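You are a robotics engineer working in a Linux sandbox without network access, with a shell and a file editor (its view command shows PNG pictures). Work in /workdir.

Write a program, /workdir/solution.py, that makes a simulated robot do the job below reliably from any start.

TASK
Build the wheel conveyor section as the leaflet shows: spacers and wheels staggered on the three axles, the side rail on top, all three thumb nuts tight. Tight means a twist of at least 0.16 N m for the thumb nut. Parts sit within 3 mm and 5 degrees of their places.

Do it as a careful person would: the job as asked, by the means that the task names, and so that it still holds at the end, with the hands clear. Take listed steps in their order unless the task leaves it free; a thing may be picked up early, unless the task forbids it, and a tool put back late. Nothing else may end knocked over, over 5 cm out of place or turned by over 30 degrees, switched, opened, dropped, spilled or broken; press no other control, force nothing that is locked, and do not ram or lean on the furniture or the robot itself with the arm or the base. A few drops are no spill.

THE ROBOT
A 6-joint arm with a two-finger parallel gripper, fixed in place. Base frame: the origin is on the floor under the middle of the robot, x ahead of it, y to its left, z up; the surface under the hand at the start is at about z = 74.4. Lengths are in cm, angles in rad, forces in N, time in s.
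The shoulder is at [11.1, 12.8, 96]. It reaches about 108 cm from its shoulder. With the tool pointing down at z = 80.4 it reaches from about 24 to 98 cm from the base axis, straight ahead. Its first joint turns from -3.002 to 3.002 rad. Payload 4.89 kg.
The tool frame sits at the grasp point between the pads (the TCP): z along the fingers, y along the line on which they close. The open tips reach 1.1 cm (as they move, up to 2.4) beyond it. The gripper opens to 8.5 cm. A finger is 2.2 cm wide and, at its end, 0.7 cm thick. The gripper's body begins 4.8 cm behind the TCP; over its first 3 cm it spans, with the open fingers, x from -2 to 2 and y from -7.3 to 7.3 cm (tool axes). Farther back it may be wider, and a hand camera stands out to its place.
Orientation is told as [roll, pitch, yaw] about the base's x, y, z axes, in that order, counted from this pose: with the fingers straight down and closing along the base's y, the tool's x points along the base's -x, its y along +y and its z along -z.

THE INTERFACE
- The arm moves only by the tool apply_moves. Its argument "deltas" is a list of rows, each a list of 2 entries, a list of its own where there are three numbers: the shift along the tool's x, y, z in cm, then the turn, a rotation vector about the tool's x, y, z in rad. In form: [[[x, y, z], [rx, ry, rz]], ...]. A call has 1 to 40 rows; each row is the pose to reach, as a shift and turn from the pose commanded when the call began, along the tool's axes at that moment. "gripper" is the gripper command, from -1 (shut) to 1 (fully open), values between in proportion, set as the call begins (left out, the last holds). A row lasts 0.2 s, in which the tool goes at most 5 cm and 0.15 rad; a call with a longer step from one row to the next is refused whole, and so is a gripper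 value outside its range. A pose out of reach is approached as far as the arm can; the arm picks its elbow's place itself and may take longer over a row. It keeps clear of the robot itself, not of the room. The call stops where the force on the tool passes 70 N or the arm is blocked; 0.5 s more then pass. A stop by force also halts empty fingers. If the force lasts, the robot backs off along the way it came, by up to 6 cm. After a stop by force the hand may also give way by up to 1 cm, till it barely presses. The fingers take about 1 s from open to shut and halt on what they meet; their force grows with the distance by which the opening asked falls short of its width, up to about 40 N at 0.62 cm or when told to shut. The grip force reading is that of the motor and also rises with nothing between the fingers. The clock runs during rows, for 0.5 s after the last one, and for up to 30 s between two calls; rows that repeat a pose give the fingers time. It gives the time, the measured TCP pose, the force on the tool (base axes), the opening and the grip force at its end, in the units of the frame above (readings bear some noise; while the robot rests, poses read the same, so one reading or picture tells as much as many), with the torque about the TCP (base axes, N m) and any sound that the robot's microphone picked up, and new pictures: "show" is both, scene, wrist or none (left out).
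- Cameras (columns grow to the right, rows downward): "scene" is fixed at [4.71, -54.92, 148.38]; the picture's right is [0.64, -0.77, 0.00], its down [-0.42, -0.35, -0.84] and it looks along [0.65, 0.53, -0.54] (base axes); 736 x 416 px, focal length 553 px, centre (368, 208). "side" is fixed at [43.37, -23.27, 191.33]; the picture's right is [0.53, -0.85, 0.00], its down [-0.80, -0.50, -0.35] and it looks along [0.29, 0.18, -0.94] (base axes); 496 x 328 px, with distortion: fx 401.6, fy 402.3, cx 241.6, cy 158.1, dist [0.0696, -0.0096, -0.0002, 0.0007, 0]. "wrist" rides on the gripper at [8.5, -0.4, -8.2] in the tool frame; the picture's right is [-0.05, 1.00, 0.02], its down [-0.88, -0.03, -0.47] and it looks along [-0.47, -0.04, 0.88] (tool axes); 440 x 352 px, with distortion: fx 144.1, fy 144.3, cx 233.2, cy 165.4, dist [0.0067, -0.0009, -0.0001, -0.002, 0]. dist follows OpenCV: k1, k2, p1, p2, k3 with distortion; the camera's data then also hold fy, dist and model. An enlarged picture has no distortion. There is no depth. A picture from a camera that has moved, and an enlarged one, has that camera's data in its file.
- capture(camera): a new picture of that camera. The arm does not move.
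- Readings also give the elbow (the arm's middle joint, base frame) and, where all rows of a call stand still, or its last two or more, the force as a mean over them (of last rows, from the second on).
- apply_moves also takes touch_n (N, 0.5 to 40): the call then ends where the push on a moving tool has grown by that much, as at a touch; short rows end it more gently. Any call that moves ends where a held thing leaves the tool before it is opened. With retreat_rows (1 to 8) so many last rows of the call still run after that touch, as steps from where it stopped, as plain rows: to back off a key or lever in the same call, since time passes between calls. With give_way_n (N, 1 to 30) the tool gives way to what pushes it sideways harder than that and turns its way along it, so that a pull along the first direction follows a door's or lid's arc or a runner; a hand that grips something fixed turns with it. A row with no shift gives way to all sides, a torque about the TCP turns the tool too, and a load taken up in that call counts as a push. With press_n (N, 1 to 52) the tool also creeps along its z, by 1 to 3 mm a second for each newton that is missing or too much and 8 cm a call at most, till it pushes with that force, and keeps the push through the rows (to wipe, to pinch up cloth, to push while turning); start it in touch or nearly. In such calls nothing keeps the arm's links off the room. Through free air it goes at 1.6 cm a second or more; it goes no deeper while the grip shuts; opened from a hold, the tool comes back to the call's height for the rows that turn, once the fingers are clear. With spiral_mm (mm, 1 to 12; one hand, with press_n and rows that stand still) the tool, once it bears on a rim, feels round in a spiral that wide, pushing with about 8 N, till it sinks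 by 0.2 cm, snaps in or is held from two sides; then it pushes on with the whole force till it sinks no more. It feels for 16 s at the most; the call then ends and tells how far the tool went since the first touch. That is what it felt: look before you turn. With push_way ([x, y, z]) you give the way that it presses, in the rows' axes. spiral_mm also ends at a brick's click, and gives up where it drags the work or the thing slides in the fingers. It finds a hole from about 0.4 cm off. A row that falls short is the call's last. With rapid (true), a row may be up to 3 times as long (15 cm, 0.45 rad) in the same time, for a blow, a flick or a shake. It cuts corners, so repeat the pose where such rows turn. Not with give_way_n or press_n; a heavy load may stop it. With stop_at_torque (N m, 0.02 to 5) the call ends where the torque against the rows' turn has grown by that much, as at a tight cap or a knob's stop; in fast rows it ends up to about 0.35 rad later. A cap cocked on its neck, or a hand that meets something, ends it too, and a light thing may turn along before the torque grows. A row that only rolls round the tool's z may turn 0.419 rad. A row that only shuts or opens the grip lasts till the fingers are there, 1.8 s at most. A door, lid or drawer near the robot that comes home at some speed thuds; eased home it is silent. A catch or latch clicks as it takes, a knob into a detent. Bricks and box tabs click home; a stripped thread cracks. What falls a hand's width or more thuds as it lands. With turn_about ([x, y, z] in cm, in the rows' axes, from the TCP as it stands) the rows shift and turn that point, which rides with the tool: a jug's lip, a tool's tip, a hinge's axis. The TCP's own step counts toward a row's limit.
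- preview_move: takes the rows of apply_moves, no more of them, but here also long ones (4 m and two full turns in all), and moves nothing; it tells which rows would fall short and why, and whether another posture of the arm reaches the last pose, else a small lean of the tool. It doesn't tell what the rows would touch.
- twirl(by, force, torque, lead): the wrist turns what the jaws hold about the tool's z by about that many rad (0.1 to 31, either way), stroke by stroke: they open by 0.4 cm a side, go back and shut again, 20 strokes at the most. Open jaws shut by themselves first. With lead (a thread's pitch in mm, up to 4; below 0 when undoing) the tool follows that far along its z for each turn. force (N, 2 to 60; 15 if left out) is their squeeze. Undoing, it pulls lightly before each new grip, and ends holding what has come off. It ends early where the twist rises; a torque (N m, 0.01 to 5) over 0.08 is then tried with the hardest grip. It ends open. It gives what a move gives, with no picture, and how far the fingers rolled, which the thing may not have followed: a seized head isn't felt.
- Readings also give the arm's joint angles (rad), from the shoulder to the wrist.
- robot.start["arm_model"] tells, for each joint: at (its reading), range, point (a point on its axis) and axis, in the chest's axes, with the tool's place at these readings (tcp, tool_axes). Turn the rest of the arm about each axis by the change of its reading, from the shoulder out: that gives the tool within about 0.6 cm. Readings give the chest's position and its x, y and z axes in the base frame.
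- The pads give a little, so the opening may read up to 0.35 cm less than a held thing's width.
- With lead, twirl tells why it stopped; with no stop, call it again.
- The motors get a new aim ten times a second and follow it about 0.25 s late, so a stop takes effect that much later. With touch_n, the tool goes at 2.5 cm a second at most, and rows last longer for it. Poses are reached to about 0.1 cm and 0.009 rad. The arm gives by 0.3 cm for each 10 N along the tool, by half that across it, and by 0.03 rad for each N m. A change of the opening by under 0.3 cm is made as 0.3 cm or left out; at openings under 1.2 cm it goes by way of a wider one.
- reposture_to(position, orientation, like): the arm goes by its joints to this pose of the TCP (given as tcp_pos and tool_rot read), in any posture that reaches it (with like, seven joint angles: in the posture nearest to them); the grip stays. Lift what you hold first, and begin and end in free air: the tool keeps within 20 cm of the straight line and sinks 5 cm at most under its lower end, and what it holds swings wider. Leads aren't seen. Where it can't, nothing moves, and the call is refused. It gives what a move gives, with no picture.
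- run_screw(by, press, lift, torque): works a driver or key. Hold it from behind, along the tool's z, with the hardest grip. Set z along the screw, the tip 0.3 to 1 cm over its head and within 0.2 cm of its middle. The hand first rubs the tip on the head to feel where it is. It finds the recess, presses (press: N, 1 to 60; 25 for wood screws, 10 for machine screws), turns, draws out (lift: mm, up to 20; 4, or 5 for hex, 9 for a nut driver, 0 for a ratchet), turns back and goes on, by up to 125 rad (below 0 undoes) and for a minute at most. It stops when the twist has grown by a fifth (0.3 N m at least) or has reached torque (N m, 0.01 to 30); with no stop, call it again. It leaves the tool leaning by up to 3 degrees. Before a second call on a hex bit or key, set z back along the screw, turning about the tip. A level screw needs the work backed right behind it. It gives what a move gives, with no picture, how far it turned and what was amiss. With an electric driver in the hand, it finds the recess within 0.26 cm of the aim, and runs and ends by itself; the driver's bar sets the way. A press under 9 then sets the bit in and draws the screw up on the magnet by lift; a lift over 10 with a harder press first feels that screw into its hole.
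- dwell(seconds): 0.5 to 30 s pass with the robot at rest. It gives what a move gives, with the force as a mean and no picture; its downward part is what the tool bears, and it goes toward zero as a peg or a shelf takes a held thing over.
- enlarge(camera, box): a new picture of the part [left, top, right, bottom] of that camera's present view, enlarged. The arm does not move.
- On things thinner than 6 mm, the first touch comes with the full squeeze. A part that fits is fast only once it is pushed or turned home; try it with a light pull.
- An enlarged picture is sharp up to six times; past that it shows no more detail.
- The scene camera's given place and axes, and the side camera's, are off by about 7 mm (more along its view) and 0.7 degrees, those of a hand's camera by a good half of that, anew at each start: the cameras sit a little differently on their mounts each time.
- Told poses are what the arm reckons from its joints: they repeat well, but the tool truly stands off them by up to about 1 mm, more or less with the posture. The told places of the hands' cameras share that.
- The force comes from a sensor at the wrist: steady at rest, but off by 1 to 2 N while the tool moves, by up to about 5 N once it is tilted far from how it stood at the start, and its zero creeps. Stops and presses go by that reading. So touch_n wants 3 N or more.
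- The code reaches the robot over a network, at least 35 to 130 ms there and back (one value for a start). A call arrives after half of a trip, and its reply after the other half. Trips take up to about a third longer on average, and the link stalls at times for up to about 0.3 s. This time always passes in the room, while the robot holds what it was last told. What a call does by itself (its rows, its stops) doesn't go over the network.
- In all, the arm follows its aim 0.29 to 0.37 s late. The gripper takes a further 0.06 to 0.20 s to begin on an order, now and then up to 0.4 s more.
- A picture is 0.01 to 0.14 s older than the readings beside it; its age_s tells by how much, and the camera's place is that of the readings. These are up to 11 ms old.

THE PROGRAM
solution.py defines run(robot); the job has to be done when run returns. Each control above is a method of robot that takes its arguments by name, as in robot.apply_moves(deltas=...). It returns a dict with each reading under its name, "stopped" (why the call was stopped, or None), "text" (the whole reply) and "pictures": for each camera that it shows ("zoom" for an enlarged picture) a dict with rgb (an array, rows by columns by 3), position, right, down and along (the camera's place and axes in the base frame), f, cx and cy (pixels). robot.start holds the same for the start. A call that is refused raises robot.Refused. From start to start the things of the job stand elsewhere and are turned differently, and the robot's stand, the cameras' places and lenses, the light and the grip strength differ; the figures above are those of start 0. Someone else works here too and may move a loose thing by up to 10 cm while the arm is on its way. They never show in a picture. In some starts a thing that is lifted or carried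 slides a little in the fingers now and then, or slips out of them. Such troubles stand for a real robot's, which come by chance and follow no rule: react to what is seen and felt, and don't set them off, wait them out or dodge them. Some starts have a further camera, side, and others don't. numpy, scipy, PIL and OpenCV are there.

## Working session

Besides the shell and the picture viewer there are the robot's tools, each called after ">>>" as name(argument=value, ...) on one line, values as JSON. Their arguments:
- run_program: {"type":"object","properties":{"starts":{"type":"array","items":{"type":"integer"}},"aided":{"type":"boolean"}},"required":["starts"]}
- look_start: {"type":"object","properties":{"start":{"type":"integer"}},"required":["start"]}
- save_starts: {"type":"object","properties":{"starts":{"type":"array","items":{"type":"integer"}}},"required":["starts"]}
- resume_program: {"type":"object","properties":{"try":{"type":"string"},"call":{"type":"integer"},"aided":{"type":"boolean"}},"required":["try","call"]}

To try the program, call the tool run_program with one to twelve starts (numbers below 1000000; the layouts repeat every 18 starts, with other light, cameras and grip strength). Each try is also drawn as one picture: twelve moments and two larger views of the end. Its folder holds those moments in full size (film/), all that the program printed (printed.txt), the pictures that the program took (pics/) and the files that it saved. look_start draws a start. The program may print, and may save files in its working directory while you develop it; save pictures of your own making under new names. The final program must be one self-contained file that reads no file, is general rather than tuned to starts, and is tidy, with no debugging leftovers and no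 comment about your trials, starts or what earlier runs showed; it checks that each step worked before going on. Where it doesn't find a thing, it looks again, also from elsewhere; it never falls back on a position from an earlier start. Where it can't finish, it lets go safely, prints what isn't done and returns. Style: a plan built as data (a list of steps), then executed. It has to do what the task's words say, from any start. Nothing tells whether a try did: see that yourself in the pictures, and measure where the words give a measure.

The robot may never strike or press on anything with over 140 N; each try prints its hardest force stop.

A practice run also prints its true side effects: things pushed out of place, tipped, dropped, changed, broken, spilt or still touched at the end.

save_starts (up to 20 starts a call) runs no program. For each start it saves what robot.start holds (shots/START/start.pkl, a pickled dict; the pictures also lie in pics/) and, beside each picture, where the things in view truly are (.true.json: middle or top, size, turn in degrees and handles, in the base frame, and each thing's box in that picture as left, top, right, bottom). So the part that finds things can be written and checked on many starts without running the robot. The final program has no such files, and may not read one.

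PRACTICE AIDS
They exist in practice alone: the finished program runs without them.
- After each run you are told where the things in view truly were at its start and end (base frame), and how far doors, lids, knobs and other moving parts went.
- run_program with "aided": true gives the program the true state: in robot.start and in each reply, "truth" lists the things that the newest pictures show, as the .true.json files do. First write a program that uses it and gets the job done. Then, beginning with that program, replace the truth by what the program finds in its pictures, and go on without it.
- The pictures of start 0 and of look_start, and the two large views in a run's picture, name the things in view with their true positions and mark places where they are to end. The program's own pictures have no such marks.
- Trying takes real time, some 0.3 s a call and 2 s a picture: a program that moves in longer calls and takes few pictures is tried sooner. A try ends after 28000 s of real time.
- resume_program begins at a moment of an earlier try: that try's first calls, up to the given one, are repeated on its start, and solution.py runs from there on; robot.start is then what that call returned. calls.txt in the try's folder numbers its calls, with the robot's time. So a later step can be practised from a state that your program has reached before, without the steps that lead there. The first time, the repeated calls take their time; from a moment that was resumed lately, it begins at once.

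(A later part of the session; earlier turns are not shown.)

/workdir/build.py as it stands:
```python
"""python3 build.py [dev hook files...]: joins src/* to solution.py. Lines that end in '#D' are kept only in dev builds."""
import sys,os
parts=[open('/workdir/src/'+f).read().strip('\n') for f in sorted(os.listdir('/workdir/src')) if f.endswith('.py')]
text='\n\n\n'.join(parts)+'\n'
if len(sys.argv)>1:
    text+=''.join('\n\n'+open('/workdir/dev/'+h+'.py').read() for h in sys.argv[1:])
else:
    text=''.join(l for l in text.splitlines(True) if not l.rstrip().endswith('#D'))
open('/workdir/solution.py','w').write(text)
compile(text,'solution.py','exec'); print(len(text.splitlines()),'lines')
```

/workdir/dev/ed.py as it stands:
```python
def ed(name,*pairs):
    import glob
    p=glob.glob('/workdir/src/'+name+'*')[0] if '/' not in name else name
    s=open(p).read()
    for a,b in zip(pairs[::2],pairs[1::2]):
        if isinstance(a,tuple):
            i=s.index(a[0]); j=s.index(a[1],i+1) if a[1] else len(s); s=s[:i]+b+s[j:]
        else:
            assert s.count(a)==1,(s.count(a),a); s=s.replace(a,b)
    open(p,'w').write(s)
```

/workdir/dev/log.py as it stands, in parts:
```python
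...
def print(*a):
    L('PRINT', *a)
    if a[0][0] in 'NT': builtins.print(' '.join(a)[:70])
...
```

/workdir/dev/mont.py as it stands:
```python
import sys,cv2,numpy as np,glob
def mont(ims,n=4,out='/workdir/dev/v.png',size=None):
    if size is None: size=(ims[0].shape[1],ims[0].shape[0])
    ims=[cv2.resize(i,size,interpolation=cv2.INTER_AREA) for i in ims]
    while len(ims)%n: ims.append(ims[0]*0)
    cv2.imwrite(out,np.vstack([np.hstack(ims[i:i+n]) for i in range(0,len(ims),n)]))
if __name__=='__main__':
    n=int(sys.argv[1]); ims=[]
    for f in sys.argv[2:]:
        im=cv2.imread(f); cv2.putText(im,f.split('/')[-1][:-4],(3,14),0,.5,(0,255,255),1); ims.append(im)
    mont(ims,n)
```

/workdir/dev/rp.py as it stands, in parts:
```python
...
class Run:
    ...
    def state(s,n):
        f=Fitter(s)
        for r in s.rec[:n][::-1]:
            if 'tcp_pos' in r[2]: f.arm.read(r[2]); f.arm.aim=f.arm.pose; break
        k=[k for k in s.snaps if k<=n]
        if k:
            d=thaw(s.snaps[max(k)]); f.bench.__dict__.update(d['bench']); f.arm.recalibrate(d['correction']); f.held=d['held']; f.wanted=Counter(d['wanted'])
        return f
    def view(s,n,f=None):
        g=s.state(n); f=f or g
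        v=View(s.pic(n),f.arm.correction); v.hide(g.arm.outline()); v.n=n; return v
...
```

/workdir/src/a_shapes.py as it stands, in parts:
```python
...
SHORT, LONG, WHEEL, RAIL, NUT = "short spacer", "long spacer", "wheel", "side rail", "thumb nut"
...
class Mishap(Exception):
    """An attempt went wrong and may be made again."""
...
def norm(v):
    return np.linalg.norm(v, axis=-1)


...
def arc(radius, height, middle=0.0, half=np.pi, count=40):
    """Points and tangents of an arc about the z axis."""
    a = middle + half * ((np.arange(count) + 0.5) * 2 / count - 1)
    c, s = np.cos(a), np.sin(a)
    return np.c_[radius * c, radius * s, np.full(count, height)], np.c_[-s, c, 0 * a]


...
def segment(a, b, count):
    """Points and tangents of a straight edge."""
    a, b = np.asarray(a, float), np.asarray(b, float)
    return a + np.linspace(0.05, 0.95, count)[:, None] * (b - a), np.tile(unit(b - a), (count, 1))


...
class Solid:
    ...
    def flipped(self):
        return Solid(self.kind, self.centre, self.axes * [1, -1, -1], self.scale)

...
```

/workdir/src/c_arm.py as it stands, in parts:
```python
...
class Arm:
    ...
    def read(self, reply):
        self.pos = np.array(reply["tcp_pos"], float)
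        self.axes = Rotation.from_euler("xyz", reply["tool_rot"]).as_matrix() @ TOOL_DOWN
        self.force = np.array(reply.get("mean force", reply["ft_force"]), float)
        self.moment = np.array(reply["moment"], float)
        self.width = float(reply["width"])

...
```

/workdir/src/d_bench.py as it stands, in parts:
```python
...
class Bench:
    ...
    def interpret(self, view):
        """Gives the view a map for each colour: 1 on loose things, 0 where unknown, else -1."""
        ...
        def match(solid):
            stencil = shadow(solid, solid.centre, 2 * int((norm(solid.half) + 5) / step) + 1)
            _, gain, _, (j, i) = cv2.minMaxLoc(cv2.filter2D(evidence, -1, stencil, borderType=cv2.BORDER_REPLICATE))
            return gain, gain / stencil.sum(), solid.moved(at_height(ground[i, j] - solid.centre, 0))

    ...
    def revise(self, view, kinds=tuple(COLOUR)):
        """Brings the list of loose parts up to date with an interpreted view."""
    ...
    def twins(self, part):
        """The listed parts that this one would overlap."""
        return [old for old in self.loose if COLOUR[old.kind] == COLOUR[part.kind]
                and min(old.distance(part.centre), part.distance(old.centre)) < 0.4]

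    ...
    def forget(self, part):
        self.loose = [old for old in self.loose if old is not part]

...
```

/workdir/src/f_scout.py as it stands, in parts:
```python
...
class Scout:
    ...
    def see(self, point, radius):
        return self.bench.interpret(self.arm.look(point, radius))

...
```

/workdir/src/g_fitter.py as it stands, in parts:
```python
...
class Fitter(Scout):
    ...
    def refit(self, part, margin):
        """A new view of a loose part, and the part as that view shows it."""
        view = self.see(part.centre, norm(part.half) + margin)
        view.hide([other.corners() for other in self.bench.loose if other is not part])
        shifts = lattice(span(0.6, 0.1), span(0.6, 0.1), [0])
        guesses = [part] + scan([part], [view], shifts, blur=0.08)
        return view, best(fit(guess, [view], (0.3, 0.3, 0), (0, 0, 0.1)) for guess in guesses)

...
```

```bash
cd /workdir/dev && cat > t12.py <<'EOF'
from rp import *
import re
for d in sorted(glob.glob('/workdir/runs/01[69]*')):
    R=Run(os.path.basename(d)); lines=open(d+'/log.txt').read().splitlines()
    for i,l in enumerate(lines):
        if 'choose (<thumb nut' in l and 'refit' in lines[i+1]:
            n=int(re.match(r'\[(\d+)',lines[i+1]).group(1))
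            f=R.state(n)
            if not hasattr(f.bench,'strays'): f.bench.strays=[]
            c=np.array(re.search(r'nut \[([^\]]*)\]',l).group(1).split(),float)
            part=min(f.bench.loose,key=lambda p:norm(p.centre-c))
            f.see=lambda *a: f.bench.interpret(R.view(n,f))
            v,a=f.refit(part,4)
            fl=part.flipped(); f.bench.loose=[fl if p is part else p for p in f.bench.loose]
            v,b=f.refit(fl,4)
            f.bench.forget(fl); t=time.time(); found=f.bench.revise(f.see()); t=time.time()-t
            print(os.path.basename(d),n,'ax%s'%a.axis,'%.2f flipped %.2f'%(a.quality,b.quality),[(p.axis,round(p.quality,2)) for p in found if norm(p.centre-a.centre)<1],len(found),'%.1fs'%t)
EOF
python3 t12.py
```

```text
016_start20 437 ax[0. 0. 1.] 0.96 flipped 0.46 [(array([0., 0., 1.]), 0.96)] 1 0.2s
016_start20 482 ax[0. 0. 1.] 0.98 flipped 0.42 [(array([0., 0., 1.]), 0.98)] 1 0.2s
016_start20 526 ax[0. 0. 1.] 0.94 flipped 0.42 [(array([0., 0., 1.]), 0.95)] 1 0.2s
016_start22 515 ax[0. 0. 1.] 0.95 flipped 0.42 [(array([0., 0., 1.]), 0.96)] 1 0.2s
016_start22 585 ax[0. 0. 1.] 0.89 flipped 0.39 [(array([0., 0., 1.]), 0.9)] 1 0.2s
016_start22 630 ax[0. 0. 1.] 0.98 flipped 0.45 [(array([0., 0., 1.]), 0.98)] 1 0.2s
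016_start22 672 ax[0. 0. 1.] 0.99 flipped 0.44 [(array([0., 0., 1.]), 0.98)] 1 0.2s
016_start26 418 ax[0. 0. 1.] 0.98 flipped 0.40 [(array([0., 0., 1.]), 0.98)] 1 0.2s
016_start26 449 ax[0. 0. 1.] 0.97 flipped 0.43 [(array([0., 0., 1.]), 0.97)] 1 0.2s
016_start26 494 ax[0. 0. 1.] 0.97 flipped 0.43 [(array([0., 0., 1.]), 0.98)] 1 0.2s
016_start26 537 ax[-0.16  0.99 -0.  ] 0.91 flipped 0.46 [(array([-0.16,  0.99, -0.  ]), 0.91)] 1 0.2s
016_start26 552 ax[-0.08  1.   -0.  ] 0.91 flipped 0.43 [(array([-0.08,  1.  , -0.  ]), 0.93)] 1 0.2s
016_start28 547 ax[0. 0. 1.] 0.99 flipped 0.45 [(array([0., 0., 1.]), 0.99)] 1 0.2s
016_start28 583 ax[0. 0. 1.] 0.99 flipped 0.42 [(array([0., 0., 1.]), 0.99)] 1 0.2s
016_start28 619 ax[0. 0. 1.] 0.95 flipped 0.42 [(array([0., 0., 1.]), 0.95)] 1 0.2s
016_start29 505 ax[0. 0. 1.] 0.98 flipped 0.48 [(array([0., 0., 1.]), 0.97)] 1 0.2s
016_start29 548 ax[0. 0. 1.] 0.99 flipped 0.45 [(array([0., 0., 1.]), 0.98)] 1 0.2s
016_start29 600 ax[0. 0. 1.] 0.97 flipped 0.48 [(array([0., 0., 1.]), 0.97)] 1 0.2s
016_start30 535 ax[0. 0. 1.] 0.98 flipped 0.42 [(array([0., 0., 1.]), 0.98)] 1 0.3s
016_start30 571 ax[0. 0. 1.] 0.99 flipped 0.43 [(array([0., 0., 1.]), 0.98)] 1 0.2s
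016_start30 607 ax[0. 0. 1.] 0.99 flipped 0.43 [(array([0., 0., 1.]), 0.99)] 1 0.2s
016_start31 549 ax[0. 0. 1.] 0.82 flipped 0.49 [(array([0., 0., 1.]), 0.82)] 1 0.2s
016_start31 592 ax[0. 0. 1.] 0.91 flipped 0.49 [(array([0., 0., 1.]), 0.91)] 1 0.2s
016_start31 633 ax[0. 0. 1.] 0.80 flipped 0.50 [(array([0., 0., 1.]), 0.82)] 1 0.2s
016_start32 575 ax[0. 0. 1.] 0.94 flipped 0.43 [(array([0., 0., 1.]), 0.94)] 1 0.5s
016_start32 619 ax[0. 0. 1.] 0.91 flipped 0.42 [(array([0., 0., 1.]), 0.92)] 2 0.2s
016_start32 667 ax[0. 0. 1.] 0.97 flipped 0.42 [(array([0., 0., 1.]), 0.96)] 1 0.2s
016_start33 428 ax[0. 0. 1.] 0.93 flipped 0.43 [(array([0., 0., 1.]), 0.96)] 1 0.2s
016_start33 471 ax[0. 0. 1.] 0.90 flipped 0.43 [(array([0., 0., 1.]), 0.92)] 1 0.2s
016_start33 514 ax[0. 0. 1.] 0.96 flipped 0.45 [(array([0., 0., 1.]), 0.96)] 1 0.2s
016_start34 430 ax[0. 0. 1.] 0.97 flipped 0.41 [(array([0., 0., 1.]), 0.97)] 1 0.2s
016_start34 477 ax[0. 0. 1.] 0.98 flipped 0.52 [(array([0., 0., 1.]), 0.98)] 1 0.2s
016_start34 530 ax[0. 0. 1.] 0.95 flipped 0.44 [(array([0., 0., 1.]), 0.95)] 1 0.2s
016_start35 615 ax[0. 0. 1.] 0.96 flipped 0.41 [(array([0., 0., 1.]), 0.97)] 1 0.2s
016_start35 658 ax[0. 0. 1.] 0.88 flipped 0.34 [(array([0., 0., 1.]), 0.89)] 1 0.2s
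016_start35 705 ax[0. 0. 1.] 0.95 flipped 0.40 [(array([0., 0., 1.]), 0.94)] 1 0.2s
019_start37 487 ax[0. 0. 1.] 0.95 flipped 0.42 [(array([0., 0., 1.]), 0.97)] 1 0.2s
019_start37 541 ax[0. 0. 1.] 0.96 flipped 0.39 [(array([0., 0., 1.]), 0.97)] 1 0.2s
019_start37 584 ax[0. 0. 1.] 0.96 flipped 0.42 [(array([0., 0., 1.]), 0.96)] 1 0.2s
019_start37 618 ax[0.   0.01 1.  ] 0.90 flipped 0.37 [] 0 0.3s
019_start38 626 ax[0. 0. 1.] 0.97 flipped 0.44 [(array([0., 0., 1.]), 0.97)] 1 0.2s
019_start38 672 ax[0. 0. 1.] 1.00 flipped 0.42 [(array([0., 0., 1.]), 1.0)] 1 0.2s
019_start38 700 ax[0. 0. 1.] 0.98 flipped 0.44 [(array([0., 0., 1.]), 0.98)] 1 0.2s
019_start38 742 ax[0.97 0.23 0.  ] 0.89 flipped 0.51 [(array([0.97, 0.23, 0.  ]), 0.89)] 1 0.2s
019_start38 757 ax[0.63 0.78 0.  ] 0.99 flipped 0.99 [(array([0.63, 0.78, 0.  ]), 0.99)] 1 0.2s
019_start39 563 ax[0. 0. 1.] 0.82 flipped 0.39 [(array([0., 0., 1.]), 0.81)] 1 0.2s
019_start39 579 ax[0. 0. 1.] 0.94 flipped 0.41 [(array([0., 0., 1.]), 0.94)] 1 0.2s
019_start39 616 ax[0. 0. 1.] 0.98 flipped 0.44 [(array([0., 0., 1.]), 0.98)] 1 0.2s
019_start39 651 ax[-0.38  0.75  0.54] 0.97 flipped 0.47 [(array([-0.37,  0.74,  0.56]), 0.89)] 1 0.2s
019_start40 508 ax[0. 0. 1.] 0.99 flipped 0.51 [(array([0., 0., 1.]), 0.99)] 1 0.2s
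019_start40 553 ax[0. 0. 1.] 1.00 flipped 0.48 [(array([0., 0., 1.]), 1.0)] 1 0.2s
019_start40 587 ax[ 0. -0.  1.] 0.96 flipped 0.47 [] 0 0.0s
019_start40 629 ax[0. 0. 1.] 0.99 flipped 0.52 [(array([0., 0., 1.]), 0.99)] 1 0.2s
019_start40 645 ax[0. 0. 1.] 0.99 flipped 0.52 [(array([0., 0., 1.]), 0.99)] 1 0.2s
019_start41 533 ax[0. 0. 1.] 0.97 flipped 0.47 [(array([0., 0., 1.]), 0.96)] 1 0.2s
019_start41 549 ax[-0.92 -0.4  -0.  ] 0.65 flipped 0.40 [(array([-0.73, -0.39,  0.56]), 0.56)] 1 0.2s
019_start41 587 ax[0. 0. 1.] 0.96 flipped 0.47 [(array([0., 0., 1.]), 0.98)] 1 0.2s
019_start41 604 ax[-0.49 -0.87 -0.  ] 0.63 flipped 0.42 [] 0 0.2s
019_start41 646 ax[0. 0. 1.] 0.98 flipped 0.46 [(array([0., 0., 1.]), 0.98)] 1 0.2s
019_start42 564 ax[0. 0. 1.] 0.96 flipped 0.48 [(array([0., 0., 1.]), 0.96)] 1 0.2s
019_start42 599 ax[0. 0. 1.] 0.89 flipped 0.38 [(array([0., 0., 1.]), 0.91)] 1 0.2s
019_start42 787 ax[0. 0. 1.] 0.85 flipped 0.39 [(array([0., 0., 1.]), 0.87)] 1 0.2s
019_start44 479 ax[0. 0. 1.] 0.96 flipped 0.40 [(array([0., 0., 1.]), 0.98)] 1 0.2s
019_start44 523 ax[0. 0. 1.] 0.96 flipped 0.42 [(array([0., 0., 1.]), 0.94)] 1 0.2s
019_start44 539 ax[ 0.  0. -1.] 0.89 flipped 0.44 [(array([ 0.,  0., -1.]), 0.9)] 1 0.2s
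019_start44 555 ax[0.68 0.73 0.  ] 0.93 flipped 0.93 [(array([0.68, 0.73, 0.  ]), 0.93)] 1 0.2s
019_start44 596 ax[0. 0. 1.] 0.97 flipped 0.45 [(array([0., 0., 1.]), 0.97)] 1 0.2s
019_start44 639 ax[ 0.  0. -1.] 0.99 flipped 0.73 [(array([ 0.,  0., -1.]), 0.99)] 1 0.2s
019_start44 654 ax[0. 0. 1.] 0.98 flipped 0.44 [(array([0., 0., 1.]), 0.97)] 1 0.2s
019_start44 670 ax[0. 0. 1.] 0.98 flipped 0.43 [(array([0., 0., 1.]), 0.98)] 1 0.2s
019_start46 649 ax[0. 0. 1.] 0.99 flipped 0.43 [(array([0., 0., 1.]), 0.99)] 1 0.3s
019_start46 660 ax[0. 0. 1.] 0.98 flipped 0.46 [(array([0., 0., 1.]), 0.98)] 1 0.2s
019_start46 695 ax[0. 0. 1.] 0.99 flipped 0.45 [(array([0., 0., 1.]), 0.99)] 1 0.2s
019_start46 729 ax[0. 0. 1.] 0.98 flipped 0.42 [(array([0., 0., 1.]), 0.98)] 1 0.2s
019_start47 607 ax[0. 0. 1.] 0.96 flipped 0.42 [(array([0., 0., 1.]), 0.96)] 1 0.2s
019_start47 652 ax[0. 0. 1.] 0.98 flipped 0.42 [(array([0., 0., 1.]), 0.98)] 1 0.2s
019_start47 697 ax[0. 0. 1.] 0.96 flipped 0.41 [(array([0., 0., 1.]), 0.96)] 1 0.2s
019_start47 732 ax[-0.26  0.79  0.55] 0.98 flipped 0.39 [(array([-0.25,  0.79,  0.56]), 0.96)] 1 0.2s
```

```bash
cd /workdir/dev && python3 - <<'EOF'
from ed import ed
ed('a_', '''        if graze > 0.6:
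            for a in (facing - graze, facing + graze):
                x, y = radius * np.cos(a), radius * np.sin(a)
                lines.append(segment((x, y, low), (x, y, high), 10))
        return lines
''', '''        walls = [(radius, low, high)] if graze > 0.6 else []
        if self.kind == NUT and abs(eye[2]) < 0.3 * norm(eye):
            lines.append(arc(max(under), -height, facing, 0.9 * graze, 24))
            walls.append((max(under), -height, low))
        for (r, start, end), a in itertools.product(walls, (facing - graze, facing + graze)):
            x, y = r * np.cos(a), r * np.sin(a)
            lines.append(segment((x, y, start), (x, y, end), 10))
        return lines
''')
ed('g_', '''        if seen.quality < 0.5:
            raise Mishap(f"the {part.kind} is no longer where it was")
''', '''        if seen.quality < max([0.5] + [twin.quality - 0.15 for twin in bench.twins(seen)]):
            raise Mishap(f"the {part.kind} no longer lies as it did")
''')
EOF
python3 t12.py | grep -v "ax\[0. 0. 1.\]"; cd .. && python3 build.py log x_drop
```

```text
016_start26 537 ax[-0.16  0.99 -0.  ] 0.91 flipped 0.46 [(array([-0.16,  0.99, -0.  ]), 0.91)] 1 0.2s
016_start26 552 ax[-0.08  1.   -0.  ] 0.88 flipped 0.45 [(array([-0.08,  1.  , -0.  ]), 0.88)] 1 0.2s
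019_start37 618 ax[0.   0.01 1.  ] 0.90 flipped 0.37 [] 0 0.3s
019_start38 742 ax[0.97 0.23 0.  ] 0.89 flipped 0.51 [(array([0.97, 0.23, 0.  ]), 0.89)] 1 0.2s
019_start38 757 ax[0.63 0.78 0.  ] 0.95 flipped 0.62 [(array([0.63, 0.78, 0.  ]), 0.95)] 1 0.2s
019_start39 651 ax[-0.38  0.75  0.54] 0.97 flipped 0.47 [(array([-0.37,  0.74,  0.56]), 0.89)] 1 0.2s
019_start40 587 ax[ 0. -0.  1.] 0.96 flipped 0.47 [] 0 0.0s
019_start41 549 ax[-0.92 -0.4  -0.  ] 0.65 flipped 0.40 [(array([-0.73, -0.39,  0.56]), 0.56)] 1 0.2s
019_start41 604 ax[-0.49 -0.87 -0.  ] 0.63 flipped 0.42 [] 0 0.2s
019_start44 539 ax[ 0.  0. -1.] 0.89 flipped 0.44 [(array([ 0.,  0., -1.]), 0.9)] 1 0.2s
019_start44 555 ax[0.68 0.73 0.  ] 0.60 flipped 0.87 [(array([-0.68, -0.73, -0.  ]), 0.87)] 1 0.2s
019_start44 639 ax[ 0.  0. -1.] 0.99 flipped 0.73 [(array([ 0.,  0., -1.]), 0.99)] 1 0.2s
019_start47 732 ax[-0.26  0.79  0.55] 0.98 flipped 0.39 [(array([-0.25,  0.79,  0.56]), 0.96)] 1 0.2s
1861 lines
```

```bash
cd /workdir && awk -F'[[ ]' '$2>=520 && $2<=600' runs/019_start44/log.txt | cut -c1-220; ls runs/019_start44 runs/019_start44/film | head -40
```

```text
[520 p161 t996]   on_axle (3, (array([-0.  ,  0.05, -0.05]), 0.91))
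[520 p161 t996] STEP set a thumb nut on the middle axle
[520 p161 t996]   choose (<thumb nut [12.42 49.65 75.21] ax[0. 0. 1.] s1.082 q0.94>, 'yaw -0.79 tilt 0.00', 4.6)
[523 p162 t1001]   refit <thumb nut [12.4  49.6  75.21] ax[0. 0. 1.] s1.082 q0.96>
[525 p163 t1004]   refit <thumb nut [12.43 49.62 75.21] ax[0. 0. 1.] s1.082 q0.94>
[528 p163 t1009]   take (<thumb nut [0.03 0.   1.58] ax[ 0.  0. -1.] s1.069 q0.00>, 2.85)
[529 p163 t1012] DROP thumb nut [ 0.48  6.08 23.55]
[530 p163 t1013]     ['heard: thud']
[531 p163 t1014] PRINT set a thumb nut on the middle axle: injected drop
[536 p164 t1021]   glance ({}, [<thumb nut [12.42 49.91 75.21] ax[ 0.  0. -1.] s1.082 q0.98>])
[536 p164 t1021]   choose (<thumb nut [12.42 49.91 75.21] ax[ 0.  0. -1.] s1.082 q0.98>, 'yaw 0.26 tilt 0.80', 4.6)
[539 p165 t1026]   refit <thumb nut [12.46 49.88 75.21] ax[ 0.  0. -1.] s1.082 q0.89>
[541 p166 t1030]   refit <thumb nut [12.52 49.76 75.21] ax[ 0.  0. -1.] s1.082 q1.00>
[544 p166 t1035]   take (<thumb nut [-0.01  0.    2.56] ax[ 0.72 -0.    0.7 ] s1.085 q0.00>, 2.85)
[544 p166 t1035] PRINT set a thumb nut on the middle axle: the thumb nut has to be put down and taken another way
[546 p166 t1044]    stop stopped in row 18: the force on the tool changed b [22.99, 43.7, 77.48] [0.5, -1.0, -0.5] 2.85
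[552 p168 t1053]   glance ({}, [<thumb nut [21.08 41.91 75.66] ax[0.68 0.73 0.  ] s1.082 q0.91>])
[552 p168 t1053]   choose (<thumb nut [21.08 41.91 75.66] ax[0.68 0.73 0.  ] s1.082 q0.91>, 'yaw -0.83 tilt 0.64', 4.6)
[555 p169 t1059]   refit <thumb nut [21.08 41.97 75.66] ax[0.68 0.73 0.  ] s1.082 q0.93>
[557 p170 t1063]   refit <thumb nut [21.03 42.   75.66] ax[0.68 0.74 0.  ] s1.082 q0.96>
[560 p170 t1068]   take (<thumb nut [-0.06  0.    2.35] ax[-0.8 -0.  -0.6] s1.077 q0.00>, 2.81)
[562 p171 t1072]    grip q 0.64 0.94 [-0.03  0.    0.02] [0.44 0.01 1.53]
[562 p171 t1072]   check_grip (<thumb nut [0.38 0.01 3.88] ax[-0.79 -0.   -0.61] s1.077 q0.00>, 2.81, 'yaw -0.00 tilt 0.93')
[566 p171 t1078]   feel_down (1, array([0., 0., 0.]), array([ 0.01, -0.02, -0.55]), array([-1.1, -1.9,  1.6]))
[567 p171 t1079]     ['heard: thud']
[577 p177 t1090]   on_axle (10, None)
[577 p177 t1090] PRINT set a thumb nut on the middle axle: the thumb nut is not on the axle
[581 p178 t1095]   glance ({'thumb nut': 1}, [])
[590 p182 t1113]    search_near thumb nut None
[593 p183 t1120]   look_around ({}, 2, [<thumb nut [52.91 30.46 75.21] ax[ 0.  0. -1.] s1.082 q0.92>])
[593 p183 t1120]   choose (<thumb nut [ 5.04 38.78 75.21] ax[0. 0. 1.] s1.082 q0.92>, 'yaw 0.00 tilt 0.00', 4.6)
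[596 p184 t1126]   refit <thumb nut [ 5.09 38.84 75.21] ax[0. 0. 1.] s1.082 q0.97>
[598 p185 t1130]   refit <thumb nut [ 5.07 38.82 75.21] ax[0. 0. 1.] s1.082 q0.95>
runs/019_start44:
calls.txt
film
film.png
log.txt
pics
printed.txt
rec.pkl
solution.py

runs/019_start44/film:
00_0s.png
01_49s.png
02_83s.png
03_133s.png
04_212s.png
05_333s.png
06_459s.png
07_635s.png
08_847s.png
09_1095s.png
10_1373s.png
11_1671s.png
```

>>> run_program(starts=[49,50,51,52,53,54,55,56,57,58,59,60])

```text
start 49: the program ran to its end; ended at 843 s after 496 calls; force stops 0; side effects: none; picture: runs/020_start49/film.png
truly, at the start (base frame, cm): short spacer middle [62.3, 59.5, 75.4], turned 82.0 degrees; skate wheel middle [18.7, 74.2, 75.5], turned -136.0 degrees; long spacer middle [52.2, 30.3, 76.7], turned -70.0 degrees; skate wheel middle [47.8, 38.1, 75.5], turned -137.0 degrees; long spacer middle [76.2, 48.7, 76.7], turned 75.0 degrees; long spacer middle [66.7, 42.6, 76.7], turned 101.0 degrees; skate wheel middle [30.8, 78.6, 75.5], turned -121.0 degrees; long spacer middle [73.5, 7.8, 76.7], turned -34.0 degrees; skate wheel middle [57.9, 63.2, 75.5], turned 41.0 degrees; short spacer middle [70.6, 42.6, 75.4], turned -110.0 degrees; short spacer middle [88.1, 32.3, 75.4], turned -43.0 degrees; skate wheel middle [34.6, 43.2, 75.5], turned -155.0 degrees; long spacer middle [70.6, 37.5, 76.7], turned 64.0 degrees; skate wheel middle [40.0, 26.2, 75.5], turned -48.0 degrees; long spacer middle [68.2, 14.5, 76.7], turned -60.0 degrees; side rail middle [44.0, 75.7, 75.3], turned 142.0 degrees
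truly, at the end (base frame, cm): short spacer middle [45.5, 55.9, 78.6], turned 166.0 degrees; skate wheel middle [45.6, 55.9, 86.0], turned -123.0 degrees; long spacer middle [50.8, 49.7, 79.9], turned -59.0 degrees; skate wheel middle [56.2, 43.5, 80.2], turned -135.0 degrees; long spacer middle [50.8, 49.7, 85.7], turned 78.0 degrees; long spacer middle [85.5, 62.0, 75.5], turned -60.0 degrees; skate wheel middle [50.8, 49.7, 88.6], turned -123.0 degrees; long spacer middle [56.2, 43.4, 88.9], turned -30.0 degrees; skate wheel middle [50.8, 49.7, 82.8], turned 72.0 degrees; short spacer middle [56.1, 43.5, 78.6], turned -106.0 degrees; short spacer middle [50.8, 49.7, 90.2], turned 154.0 degrees; skate wheel middle [45.5, 55.9, 80.2], turned -155.0 degrees; long spacer middle [56.1, 43.5, 83.1], turned 64.0 degrees; skate wheel middle [56.1, 43.5, 86.0], turned -48.0 degrees; long spacer middle [45.5, 55.9, 83.1], turned -78.0 degrees; side rail middle [44.0, 75.7, 75.3], turned 142.0 degrees
Not done: put a long spacer on the left axle (layer 5); put the side r

start 50: the program ran to its end; ended at 2149 s after 949 calls; force stops 0; side effects: none; picture: runs/020_start50/film.png
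truly, at the start (base frame, cm): short spacer middle [51.5, 7.7, 75.2], turned -104.0 degrees; skate wheel middle [38.9, 21.4, 75.3], turned 116.0 degrees; long spacer middle [46.6, 27.1, 76.4], turned 124.0 degrees; skate wheel middle [53.5, 18.0, 75.3], turned 5.0 degrees; long spacer middle [44.1, 6.6, 76.4], turned 173.0 degrees; long spacer middle [78.2, -2.0, 76.4], turned 50.0 degrees; skate wheel middle [22.9, 59.3, 75.3], turned 143.0 degrees; long spacer middle [75.4, 37.8, 76.4], turned 14.0 degrees; skate wheel middle [20.0, 48.3, 75.3], turned -113.0 degrees; short spacer middle [68.9, 28.4, 75.2], turned 147.0 degrees; short spacer middle [59.0, 5.0, 75.2], turned 112.0 degrees; skate wheel middle [17.6, 65.1, 75.3], turned -6.0 degrees; long spacer middle [82.9, 29.8, 76.4], turned -11.0 degrees; skate wheel middle [49.1, -8.2, 75.3], turned 99.0 degrees; long spacer middle [72.3, 20.4, 76.4], turned -101.0 degrees; side rail middle [37.4, 62.9, 75.1], turned -19.0 degrees
truly, at the end (base frame, cm): short spacer middle [44.1, 40.0, 78.3], turned 50.0 degrees; skate wheel middle [49.5, 33.9, 82.5], turned 122.0 degrees; long spacer middle [49.5, 34.0, 79.6], turned 113.0 degrees; skate wheel middle [55.0, 28.0, 79.9], turned 46.0 degrees; long spacer middle [44.1, 40.0, 82.8], turned 169.0 degrees; long spacer middle [44.1, 39.9, 88.5], turned 52.0 degrees; skate wheel middle [55.0, 28.0, 85.7], turned 96.0 degrees; long spacer middle [49.5, 34.0, 85.4], turned 30.0 degrees; skate wheel middle [44.1, 39.9, 79.9], turned -117.0 degrees; short spacer middle [55.0, 28.1, 78.3], turned 173.0 degrees; short spacer middle [49.5, 33.9, 89.8], turned 109.0 degrees; skate wheel middle [49.5, 34.0, 88.2], turned -4.0 degrees; long spacer middle [55.0, 28.0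, 88.5], turned -14.0 degrees; skate wheel middle [44.1, 39.9, 85.7], turned 98.0 degrees; long spacer middle [55.0, 28.0, 82.8], turned -113.0 degrees; side rail middle [49.6, 33.9, 91.2], turned 133.0 degrees
Not done: set a thumb nut on the left axle; tighten the left thumb nut

start 51: the program ran to its end; ended at 1301 s after 1015 calls; force stops 0; side effects: skate short was dropped, not set down; picture: runs/020_start51/film.png
truly, at the start (base frame, cm): short spacer middle [68.2, 44.8, 74.5], turned 64.0 degrees; skate wheel middle [55.6, 59.8, 74.6], turned -36.0 degrees; long spacer middle [16.3, 53.1, 75.8], turned -98.0 degrees; skate wheel middle [32.2, 23.2, 74.6], turned 20.0 degrees; long spacer middle [35.6, 40.2, 75.8], turned 69.0 degrees; long spacer middle [72.6, 29.6, 75.8], turned 171.0 degrees; skate wheel middle [11.1, 62.3, 74.6], turned 171.0 degrees; long spacer middle [65.1, 52.1, 75.8], turned 29.0 degrees; skate wheel middle [43.0, 68.9, 74.6], turned -101.0 degrees; short spacer middle [31.4, 35.5, 74.5], turned 1.0 degrees; short spacer middle [44.3, 58.7, 74.5], turned 80.0 degrees; skate wheel middle [31.4, 73.5, 74.6], turned -95.0 degrees; long spacer middle [59.9, 37.7, 75.8], turned 40.0 degrees; skate wheel middle [-2.3, 86.8, 74.6], turned -70.0 degrees; long spacer middle [48.8, 7.7, 75.8], turned -110.0 degrees; side rail middle [18.6, 90.5, 74.4], turned 95.0 degrees
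truly, at the end (base frame, cm): 
EXCEPTION RuntimeError('too many pictures')

start 52: the program ran to its end; ended at 925 s after 579 calls; force stops 0; side effects: none; picture: runs/020_start52/film.png
truly, at the start (base frame, cm): short spacer middle [96.4, -5.9, 74.5], turned 8.0 degrees; skate wheel middle [45.5, 50.3, 74.6], turned 163.0 degrees; long spacer middle [86.2, 14.4, 75.7], turned 19.0 degrees; skate wheel middle [90.9, 11.8, 74.6], turned -76.0 degrees; long spacer middle [88.9, -11.5, 75.7], turned -147.0 degrees; long spacer middle [73.5, -8.1, 75.7], turned -20.0 degrees; skate wheel middle [22.5, 23.4, 74.6], turned -165.0 degrees; long spacer middle [82.7, -4.3, 75.7], turned 45.0 degrees; skate wheel middle [70.1, 32.2, 74.6], turned 48.0 degrees; short spacer middle [98.9, -10.1, 74.5], turned -121.0 degrees; short spacer middle [48.4, 10.1, 74.5], turned 139.0 degrees; skate wheel middle [96.4, -17.8, 74.6], turned 35.0 degrees; long spacer middle [68.0, 4.2, 75.7], turned 70.0 degrees; skate wheel middle [32.0, 40.4, 74.6], turned -26.0 degrees; long spacer middle [95.9, 15.2, 75.7], turned -90.0 degrees; side rail middle [53.4, 42.3, 74.4], turned -140.0 degrees
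truly, at the end (base frame, cm): short spacer middle [63.5, 24.7, 77.5], turned -6.0 degrees; skate wheel middle [63.5, 24.7, 84.6], turned 172.0 degrees; long spacer middle [69.3, 19.4, 78.8], turned -58.0 degrees; skate wheel middle [69.3, 19.4, 81.5], turned -78.0 degrees; long spacer middle [63.5, 24.7, 87.4], turned -148.0 degrees; long spacer middle [75.1, 14.3, 87.4], turned -19.0 degrees; skate wheel middle [69.3, 19.4, 87.1], turned -165.0 degrees; long spacer middle [69.3, 19.5, 84.3], turned 44.0 degrees; skate wheel middle [75.1, 14.2, 79.1], turned 73.0 degrees; short spacer middle [69.3, 19.5, 88.6], turned -63.0 degrees; short spacer middle [75.1, 14.3, 77.5], turned 129.0 degrees; skate wheel middle [75.0, 14.2, 84.6], turned 2.0 degrees; long spacer middle [75.1, 14.3, 81.8], turned 65.0 degrees; skate wheel middle [63.5, 24.7, 79.1], turned -28.0 degrees; long spacer middle [63.5, 24.7, 81.8], turned -83.0 degrees; side rail middle [63.1, 36.1, 77.5], turned -103.0 degrees
Not done: put the side rail on top; set a thumb nut on the right axle;

start 53: the program ran to its end; ended at 1975 s after 1225 calls; force stops 0; side effects: skate nut on the floor; picture: runs/020_start53/film.png
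truly, at the start (base frame, cm): short spacer middle [16.0, 61.5, 73.7], turned -144.0 degrees; skate wheel middle [53.2, 62.6, 73.8], turned 13.0 degrees; long spacer middle [43.4, 73.7, 74.9], turned -65.0 degrees; skate wheel middle [29.6, 59.1, 73.8], turned -91.0 degrees; long spacer middle [32.6, 74.2, 74.9], turned -73.0 degrees; long spacer middle [41.7, 59.6, 74.9], turned 105.0 degrees; skate wheel middle [-26.2, 85.8, 73.8], turned -180.0 degrees; long spacer middle [52.2, 53.7, 74.9], turned -53.0 degrees; skate wheel middle [57.8, 43.6, 73.8], turned 79.0 degrees; short spacer middle [-7.7, 93.8, 73.7], turned 127.0 degrees; short spacer middle [-23.2, 60.6, 73.7], turned 92.0 degrees; skate wheel middle [38.9, 69.4, 73.8], turned 95.0 degrees; long spacer middle [46.9, 65.9, 74.9], turned -172.0 degrees; skate wheel middle [-6.5, 64.6, 73.8], turned 23.0 degrees; long spacer middle [66.7, 76.6, 74.9], turned -168.0 degrees; side rail middle [-13.4, 76.0, 73.6], turned 9.0 degrees
truly, at the end (base frame, cm): short spacer middle [21.4, 70.6, 76.6], turned -160.0 degrees; skate wheel middle [21.4, 70.6, 83.2], turned 12.0 degrees; long spacer middle [21.3, 70.7, 80.6], turned -48.0 degrees; skate wheel middle [21.3, 70.6, 78.0], turned -91.0 degrees; long spacer middle [14.1, 70.8, 77.7], turned -13.0 degrees; long spacer middle [14.1, 70.8, 82.9], turned 122.0 degrees; skate wheel middle [14.1, 70.8, 85.5], turned -160.0 degrees; long spacer middle [21.4, 70.6, 85.8], turned -56.0 degrees; skate wheel middle [6.8, 71.0, 83.2], turned 76.0 degrees; short spacer middle [6.8, 71.1, 76.6], turned -98.0 degrees; short spacer middle [14.1, 70.8, 86.9], turned 94.0 degrees; skate wheel middle [6.8, 71.1, 78.0], turned -13.0 degrees; long spacer middle [6.8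, 71.0, 80.6], turned 164.0 degrees; skate wheel middle [14.1, 70.8, 80.3], turned -82.0 degrees; long spacer middle [6.8, 71.0, 85.8], turned 66.0 degrees; side rail middle [14.1, 70.9, 88.2], turned 178.0 degrees
Not done: set a thumb nut on the left axle; tighten the left thumb nut

start 54: the program ran to its end; ended at 281 s after 199 calls; force stops 0; side effects: none; picture: runs/020_start54/film.png
truly, at the start (base frame, cm): short spacer middle [47.8, -8.2, 75.1], turned -64.0 degrees; skate wheel middle [72.4, -14.2, 75.2], turned 131.0 degrees; long spacer middle [80.2, -14.1, 76.3], turned 65.0 degrees; skate wheel middle [66.6, -5.1, 75.2], turned -138.0 degrees; long spacer middle [86.8, -16.0, 76.3], turned 146.0 degrees; long spacer middle [73.2, -22.9, 76.3], turned 98.0 degrees; skate wheel middle [76.9, 34.8, 75.2], turned -94.0 degrees; long spacer middle [85.4, 11.9, 76.3], turned -8.0 degrees; skate wheel middle [86.6, -34.4, 75.2], turned -83.0 degrees; short spacer middle [84.6, -27.0, 75.1], turned -67.0 degrees; short spacer middle [69.3, 32.7, 75.1], turned -163.0 degrees; skate wheel middle [73.1, 26.0, 75.2], turned -108.0 degrees; long spacer middle [72.2, -27.1, 76.3], turned 175.0 degrees; skate wheel middle [86.7, -1.2, 75.2], turned 71.0 degrees; long spacer middle [57.0, -11.1, 76.3], turned 59.0 degrees; side rail middle [91.0, 32.2, 75.0], turned 74.0 degrees
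truly, at the end (base frame, cm): short spacer middle [47.8, -8.2, 75.1], turned -64.0 degrees; skate wheel middle [72.4, -14.2, 75.2], turned 131.0 degrees; long spacer middle [80.2, -14.1, 76.3], turned 65.0 degrees; skate wheel middle [66.6, -5.1, 75.2], turned -138.0 degrees; long spacer middle [86.8, -16.0, 76.3], turned 146.0 degrees; long spacer middle [73.2, -22.9, 76.3], turned 98.0 degrees; skate wheel middle [76.9, 34.8, 75.2], turned -94.0 degrees; long spacer middle [85.4, 11.9, 76.3], turned -8.0 degrees; skate wheel middle [86.6, -34.4, 75.2], turned -83.0 degrees; short spacer middle [84.6, -27.0, 75.1], turned -67.0 degrees; short spacer middle [76.4, 7.7, 75.9], turned -143.0 degrees; skate wheel middle [73.1, 26.0, 75.2], turned -108.0 degrees; long spacer middle [72.2, -27.1, 76.3], turned 175.0 degrees; skate wheel middle [86.7, -1.2, 75.2], turned 71.0 degrees; long spacer middle [57.0, -11.1, 76.3], turned 59.0 degrees; side rail middle [91.0, 32.2, 75.0], turned 74.0 degrees
Not done: put a short spacer on the right axle (layer 1); put a long s

start 55: the program ran to its end; ended at 1224 s after 951 calls; force stops 0; side effects: skate wheel on the floor; picture: runs/020_start55/film.png
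truly, at the start (base frame, cm): short spacer middle [72.3, -38.9, 74.1], turned -64.0 degrees; skate wheel middle [55.9, 3.3, 74.2], turned -108.0 degrees; long spacer middle [66.8, -28.8, 75.4], turned -147.0 degrees; skate wheel middle [55.7, 12.8, 74.2], turned 168.0 degrees; long spacer middle [74.7, 8.0, 75.4], turned 168.0 degrees; long spacer middle [41.4, -4.8, 75.4], turned 21.0 degrees; skate wheel middle [60.7, -41.0, 74.2], turned -128.0 degrees; long spacer middle [66.7, -23.2, 75.4], turned 85.0 degrees; skate wheel middle [77.5, -3.6, 74.2], turned 172.0 degrees; short spacer middle [63.6, -36.5, 74.1], turned 47.0 degrees; short spacer middle [79.1, -41.0, 74.1], turned 31.0 degrees; skate wheel middle [53.9, 40.1, 74.2], turned 67.0 degrees; long spacer middle [50.8, -43.2, 75.4], turned -100.0 degrees; skate wheel middle [79.2, 26.3, 74.2], turned -121.0 degrees; long spacer middle [51.7, -9.0, 75.4], turned -110.0 degrees; side rail middle [82.2, 42.1, 74.0], turned 46.0 degrees
truly, at the end (base frame, cm): 
Not done: put a wheel on the left axle (layer 4); put a long spacer on

start 56: the program ran to its end; ended at 1131 s after 896 calls; force stops 0; side effects: skate wheel on the floor; picture: runs/020_start56/film.png
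truly, at the start (base frame, cm): short spacer middle [3.2, 69.9, 75.0], turned -90.0 degrees; skate wheel middle [50.0, 64.1, 75.1], turned -129.0 degrees; long spacer middle [64.4, 51.1, 76.2], turned -149.0 degrees; skate wheel middle [79.3, 25.8, 75.1], turned 146.0 degrees; long spacer middle [35.9, 44.0, 76.2], turned 172.0 degrees; long spacer middle [66.9, 24.7, 76.2], turned -92.0 degrees; skate wheel middle [70.9, 48.8, 75.1], turned 87.0 degrees; long spacer middle [59.0, 59.0, 76.2], turned -36.0 degrees; skate wheel middle [0.7, 78.7, 75.1], turned 39.0 degrees; short spacer middle [64.4, 54.6, 75.0], turned 155.0 degrees; short spacer middle [53.1, 69.2, 75.0], turned -26.0 degrees; skate wheel middle [22.6, 68.0, 75.1], turned 46.0 degrees; long spacer middle [53.2, 35.5, 76.2], turned 151.0 degrees; skate wheel middle [41.5, 82.3, 75.1], turned -129.0 degrees; long spacer middle [58.8, 51.7, 76.2], turned -170.0 degrees; side rail middle [23.3, 82.5, 74.9], turned 162.0 degrees
truly, at the end (base frame, cm): short spacer middle [3.2, 69.9, 75.0], turned -90.0 degrees; skate wheel middle [53.5, 47.3, 79.5], turned -176.0 degrees; long spacer middle [47.6, 52.2, 84.6], turned -156.0 degrees; skate wheel middle [47.6, 52.2, 87.3], turned 147.0 degrees; long spacer middle [35.9, 44.0, 76.2], turned 172.0 degrees; long spacer middle [66.9, 24.7, 76.2], turned -92.0 degrees; skate wheel middle [47.5, 52.1, 81.9], turned 118.0 degrees; long spacer middle [41.6, 57.0, 82.2], turned -35.0 degrees; skate wheel middle [-349.1, 384.3, 1.1], turned 99.0 degrees; short spacer middle [53.5, 47.3, 78.0], turned 93.0 degrees; short spacer middle [41.6, 56.9, 78.0], turned 19.0 degrees; skate wheel middle [41.6, 57.0, 79.5], turned 45.0 degrees; long spacer middle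 [53.5, 47.3, 82.2], turned 136.0 degrees; skate wheel middle [53.5, 47.3, 84.9], turned -129.0 degrees; long spacer middle [47.6, 52.1, 79.2], turned 166.0 degrees; side rail middle [23.3, 82.5, 74.9], turned 162.0 degrees
Not done: put a wheel on the left axle (layer 4); put a long spacer on

start 57: the program ran to its end; ended at 1304 s after 969 calls; force stops 0; side effects: skate short on the floor; picture: runs/020_start57/film.png
truly, at the start (base frame, cm): short spacer middle [64.6, -50.0, 74.4], turned -137.0 degrees; skate wheel middle [94.6, -39.7, 74.5], turned 112.0 degrees; long spacer middle [43.4, -19.3, 75.6], turned -5.0 degrees; skate wheel middle [62.3, 35.1, 74.5], turned 164.0 degrees; long spacer middle [69.1, -40.7, 75.6], turned 76.0 degrees; long spacer middle [60.8, -50.5, 75.6], turned 176.0 degrees; skate wheel middle [60.7, -68.3, 74.5], turned 65.0 degrees; long spacer middle [79.0, -51.5, 75.6], turned 124.0 degrees; skate wheel middle [61.0, -2.0, 74.5], turned 40.0 degrees; short spacer middle [52.4, -9.6, 74.4], turned -117.0 degrees; short spacer middle [63.3, -22.6, 74.4], turned -25.0 degrees; skate wheel middle [52.1, -36.4, 74.5], turned 38.0 degrees; long spacer middle [48.4, -33.7, 75.6], turned 28.0 degrees; skate wheel middle [58.1, 20.4, 74.5], turned -167.0 degrees; long spacer middle [74.7, -45.4, 75.6], turned 125.0 degrees; side rail middle [67.5, 4.7, 74.3], turned 176.0 degrees
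truly, at the end (base frame, cm): short spacer middle [90.2, -17.6, 0.4], turned -69.0 degrees; skate wheel middle [71.7, -9.6, 78.7], turned 113.0 degrees; long spacer middle [43.4, -19.3, 75.6], turned -5.0 degrees; skate wheel middle [71.6, -9.6, 83.8], turned 163.0 degrees; long spacer middle [70.9, -16.7, 78.4], turned 63.0 degrees; long spacer middle [71.7, -9.6, 81.2], turned 179.0 degrees; skate wheel middle [70.9, -16.7, 86.0], turned 67.0 degrees; long spacer middle [70.1, -23.8, 86.3], turned 112.0 degrees; skate wheel middle [70.1, -23.8, 78.7], turned 86.0 degrees; short spacer middle [71.6, -9.6, 77.2], turned -130.0 degrees; skate wheel middle [70.9, -16.7, 80.9], turned 114.0 degrees; long spacer middle [70.9, -16.7, 83.5], turned 11.0 degrees; skate wheel middle [70.1, -23.8, 83.8], turned -170.0 degrees; long spacer middle [70.2, -23.8, 81.2], turned 128.0 degrees; side rail middle [67.5, 4.7, 74.3], turned 176.0 degrees; thumb nut middle [69.5, 13.3, 74.7], turned 46.0 degrees
Not done: put a short spacer on the middle axle (layer 5); put a long

start 58: the program ran to its end; ended at 1714 s after 776 calls; force stops 0; side effects: none; picture: runs/020_start58/film.png
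truly, at the start (base frame, cm): short spacer middle [39.0, 6.3, 74.3], turned 48.0 degrees; skate wheel middle [39.2, -17.3, 74.4], turned -173.0 degrees; long spacer middle [48.7, -25.3, 75.5], turned 108.0 degrees; skate wheel middle [48.1, 17.3, 74.4], turned 59.0 degrees; long spacer middle [44.6, 4.4, 75.5], turned -159.0 degrees; long spacer middle [66.4, -19.8, 75.5], turned 25.0 degrees; skate wheel middle [53.5, -20.3, 74.4], turned -42.0 degrees; long spacer middle [69.3, 0.4, 75.5], turned 62.0 degrees; skate wheel middle [58.1, -24.6, 74.4], turned 74.0 degrees; short spacer middle [48.8, 29.7, 74.3], turned 163.0 degrees; short spacer middle [30.1, 10.7, 74.3], turned 37.0 degrees; skate wheel middle [60.7, -47.4, 74.4], turned -92.0 degrees; long spacer middle [49.8, 3.8, 75.5], turned -132.0 degrees; skate wheel middle [70.6, 34.5, 74.4], turned 5.0 degrees; long spacer middle [52.8, -35.7, 75.5], turned 95.0 degrees; side rail middle [62.3, 36.3, 74.2], turned -94.0 degrees
truly, at the end (base frame, cm): short spacer middle [56.0, 11.4, 77.3], turned 55.0 degrees; skate wheel middle [56.1, -3.5, 84.0], turned -170.0 degrees; long spacer middle [56.1, -3.5, 86.7], turned 112.0 degrees; skate wheel middle [56.1, -3.5, 78.7], turned 59.0 degrees; long spacer middle [56.1, -3.5, 81.4], turned -152.0 degrees; long spacer middle [56.0, 11.4, 81.4], turned -67.0 degrees; skate wheel middle [56.0, 4.0, 81.1], turned -53.0 degrees; long spacer middle [56.0, 4.0, 83.7], turned 97.0 degrees; skate wheel middle [56.1, 11.4, 78.7], turned 78.0 degrees; short spacer middle [56.1, -3.5, 77.3], turned -111.0 degrees; short spacer middle [56.0, 3.9, 87.8], turned 32.0 degrees; skate wheel middle [56.0, 11.5, 84.0], turned -93.0 degrees; long spacer middle [56.1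, 4.0, 78.4], turned -131.0 degrees; skate wheel middle [56.1, 4.0, 86.4], turned 6.0 degrees; long spacer middle [56.0, 11.5, 86.7], turned 97.0 degrees; side rail middle [56.1, 4.0, 89.1], turned 90.0 degrees
Not done: check the whole section

start 59: the program ran to its end; ended at 1849 s after 1174 calls; force stops 0; side effects: skate nut on the floor; picture: runs/020_start59/film.png
truly, at the start (base frame, cm): short spacer middle [62.1, -6.0, 74.4], turned -67.0 degrees; skate wheel middle [45.7, -17.8, 74.5], turned 69.0 degrees; long spacer middle [72.6, -38.4, 75.5], turned -56.0 degrees; skate wheel middle [62.9, -1.1, 74.5], turned -26.0 degrees; long spacer middle [62.8, -52.5, 75.5], turned 172.0 degrees; long spacer middle [62.4, -48.2, 75.5], turned 175.0 degrees; skate wheel middle [59.5, -31.2, 74.5], turned -47.0 degrees; long spacer middle [75.8, -16.0, 75.5], turned -5.0 degrees; skate wheel middle [78.4, -7.6, 74.5], turned 165.0 degrees; short spacer middle [70.2, -66.4, 74.4], turned -169.0 degrees; short spacer middle [54.4, 27.2, 74.4], turned 58.0 degrees; skate wheel middle [54.1, -14.2, 74.5], turned -73.0 degrees; long spacer middle [75.3, -31.8, 75.5], turned 153.0 degrees; skate wheel middle [55.6, 17.6, 74.5], turned -36.0 degrees; long spacer middle [76.5, -24.2, 75.5], turned 125.0 degrees; side rail middle [89.0, 11.1, 74.3], turned -66.0 degrees
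truly, at the end (base frame, cm): short spacer middle [68.7, -23.8, 77.2], turned 18.0 degrees; skate wheel middle [69.5, -16.6, 86.1], turned 59.0 degrees; long spacer middle [70.3, -9.3, 81.3], turned -56.0 degrees; skate wheel middle [69.6, -16.6, 81.0], turned -30.0 degrees; long spacer middle [70.4, -9.3, 86.4], turned -48.0 degrees; long spacer middle [68.7, -23.8, 86.4], turned 145.0 degrees; skate wheel middle [70.3, -9.3, 78.7], turned -47.0 degrees; long spacer middle [69.5, -16.5, 78.4], turned 15.0 degrees; skate wheel middle [68.7, -23.8, 78.7], turned -178.0 degrees; short spacer middle [69.5, -16.6, 87.6], turned -159.0 degrees; short spacer middle [70.3, -9.3, 77.2], turned 51.0 degrees; skate wheel middle [68.7, -23.8, 83.8], turned -97.0 degrees; long spacer middle [69.6, -16.5, 83.6], turned 168.0 degrees; skate wheel middle [70.4, -9.3, 83.8], turned -39.0 degrees; long spacer middle [68.7, -23.8, 81.3], turned -43.0 degrees; side rail middle [69.5, -16.6, 88.8], turned 83.0 degrees
Not done: set a thumb nut on the left axle; tighten the left thumb nut

start 60: the program ran to its end; ended at 1662 s after 780 calls; force stops 0; side effects: none; picture: runs/020_start60/film.png
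truly, at the start (base frame, cm): short spacer middle [62.8, -35.4, 75.3], turned 176.0 degrees; skate wheel middle [91.7, 7.2, 75.4], turned -67.0 degrees; long spacer middle [68.4, -10.7, 76.5], turned -155.0 degrees; skate wheel middle [90.5, -19.5, 75.4], turned 166.0 degrees; long spacer middle [87.5, -15.3, 76.5], turned 176.0 degrees; long spacer middle [87.8, -5.3, 76.5], turned 86.0 degrees; skate wheel middle [57.6, 12.7, 75.4], turned -135.0 degrees; long spacer middle [67.1, -25.2, 76.5], turned 151.0 degrees; skate wheel middle [65.0, 14.9, 75.4], turned -64.0 degrees; short spacer middle [81.4, -38.5, 75.3], turned 134.0 degrees; short spacer middle [63.0, -8.1, 75.3], turned -175.0 degrees; skate wheel middle [84.1, 11.7, 75.4], turned 87.0 degrees; long spacer middle [57.3, -29.5, 76.5], turned 161.0 degrees; skate wheel middle [87.3, 20.7, 75.4], turned 119.0 degrees; long spacer middle [90.4, -27.6, 76.5], turned -60.0 degrees; side rail middle [76.5, 36.7, 75.2], turned 12.0 degrees
truly, at the end (base frame, cm): short spacer middle [77.0, 14.7, 78.2], turned 167.0 degrees; skate wheel middle [77.7, 0.3, 84.7], turned -68.0 degrees; long spacer middle [77.7, 0.3, 82.1], turned -154.0 degrees; skate wheel middle [77.0, 14.7, 84.7], turned 121.0 degrees; long spacer middle [77.3, 7.5, 84.4], turned -140.0 degrees; long spacer middle [77.3, 7.5, 79.3], turned -155.0 degrees; skate wheel middle [77.3, 7.5, 87.0], turned -134.0 degrees; long spacer middle [77.0, 14.7, 82.1], turned 159.0 degrees; skate wheel middle [77.0, 14.7, 79.6], turned -68.0 degrees; short spacer middle [77.3, 7.5, 88.4], turned -105.0 degrees; short spacer middle [77.7, 0.3, 78.2], turned -171.0 degrees; skate wheel middle [77.7, 0.3, 79.6], turned 89.0 degrees; long spacer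 middle [77.0, 14.7, 87.2], turned 160.0 degrees; skate wheel middle [77.3, 7.5, 81.9], turned 119.0 degrees; long spacer middle [77.7, 0.2, 87.2], turned 160.0 degrees; side rail middle [77.4, 7.4, 89.6], turned 93.0 degrees
The conveyor section is built and its thumb nuts are tight.
```

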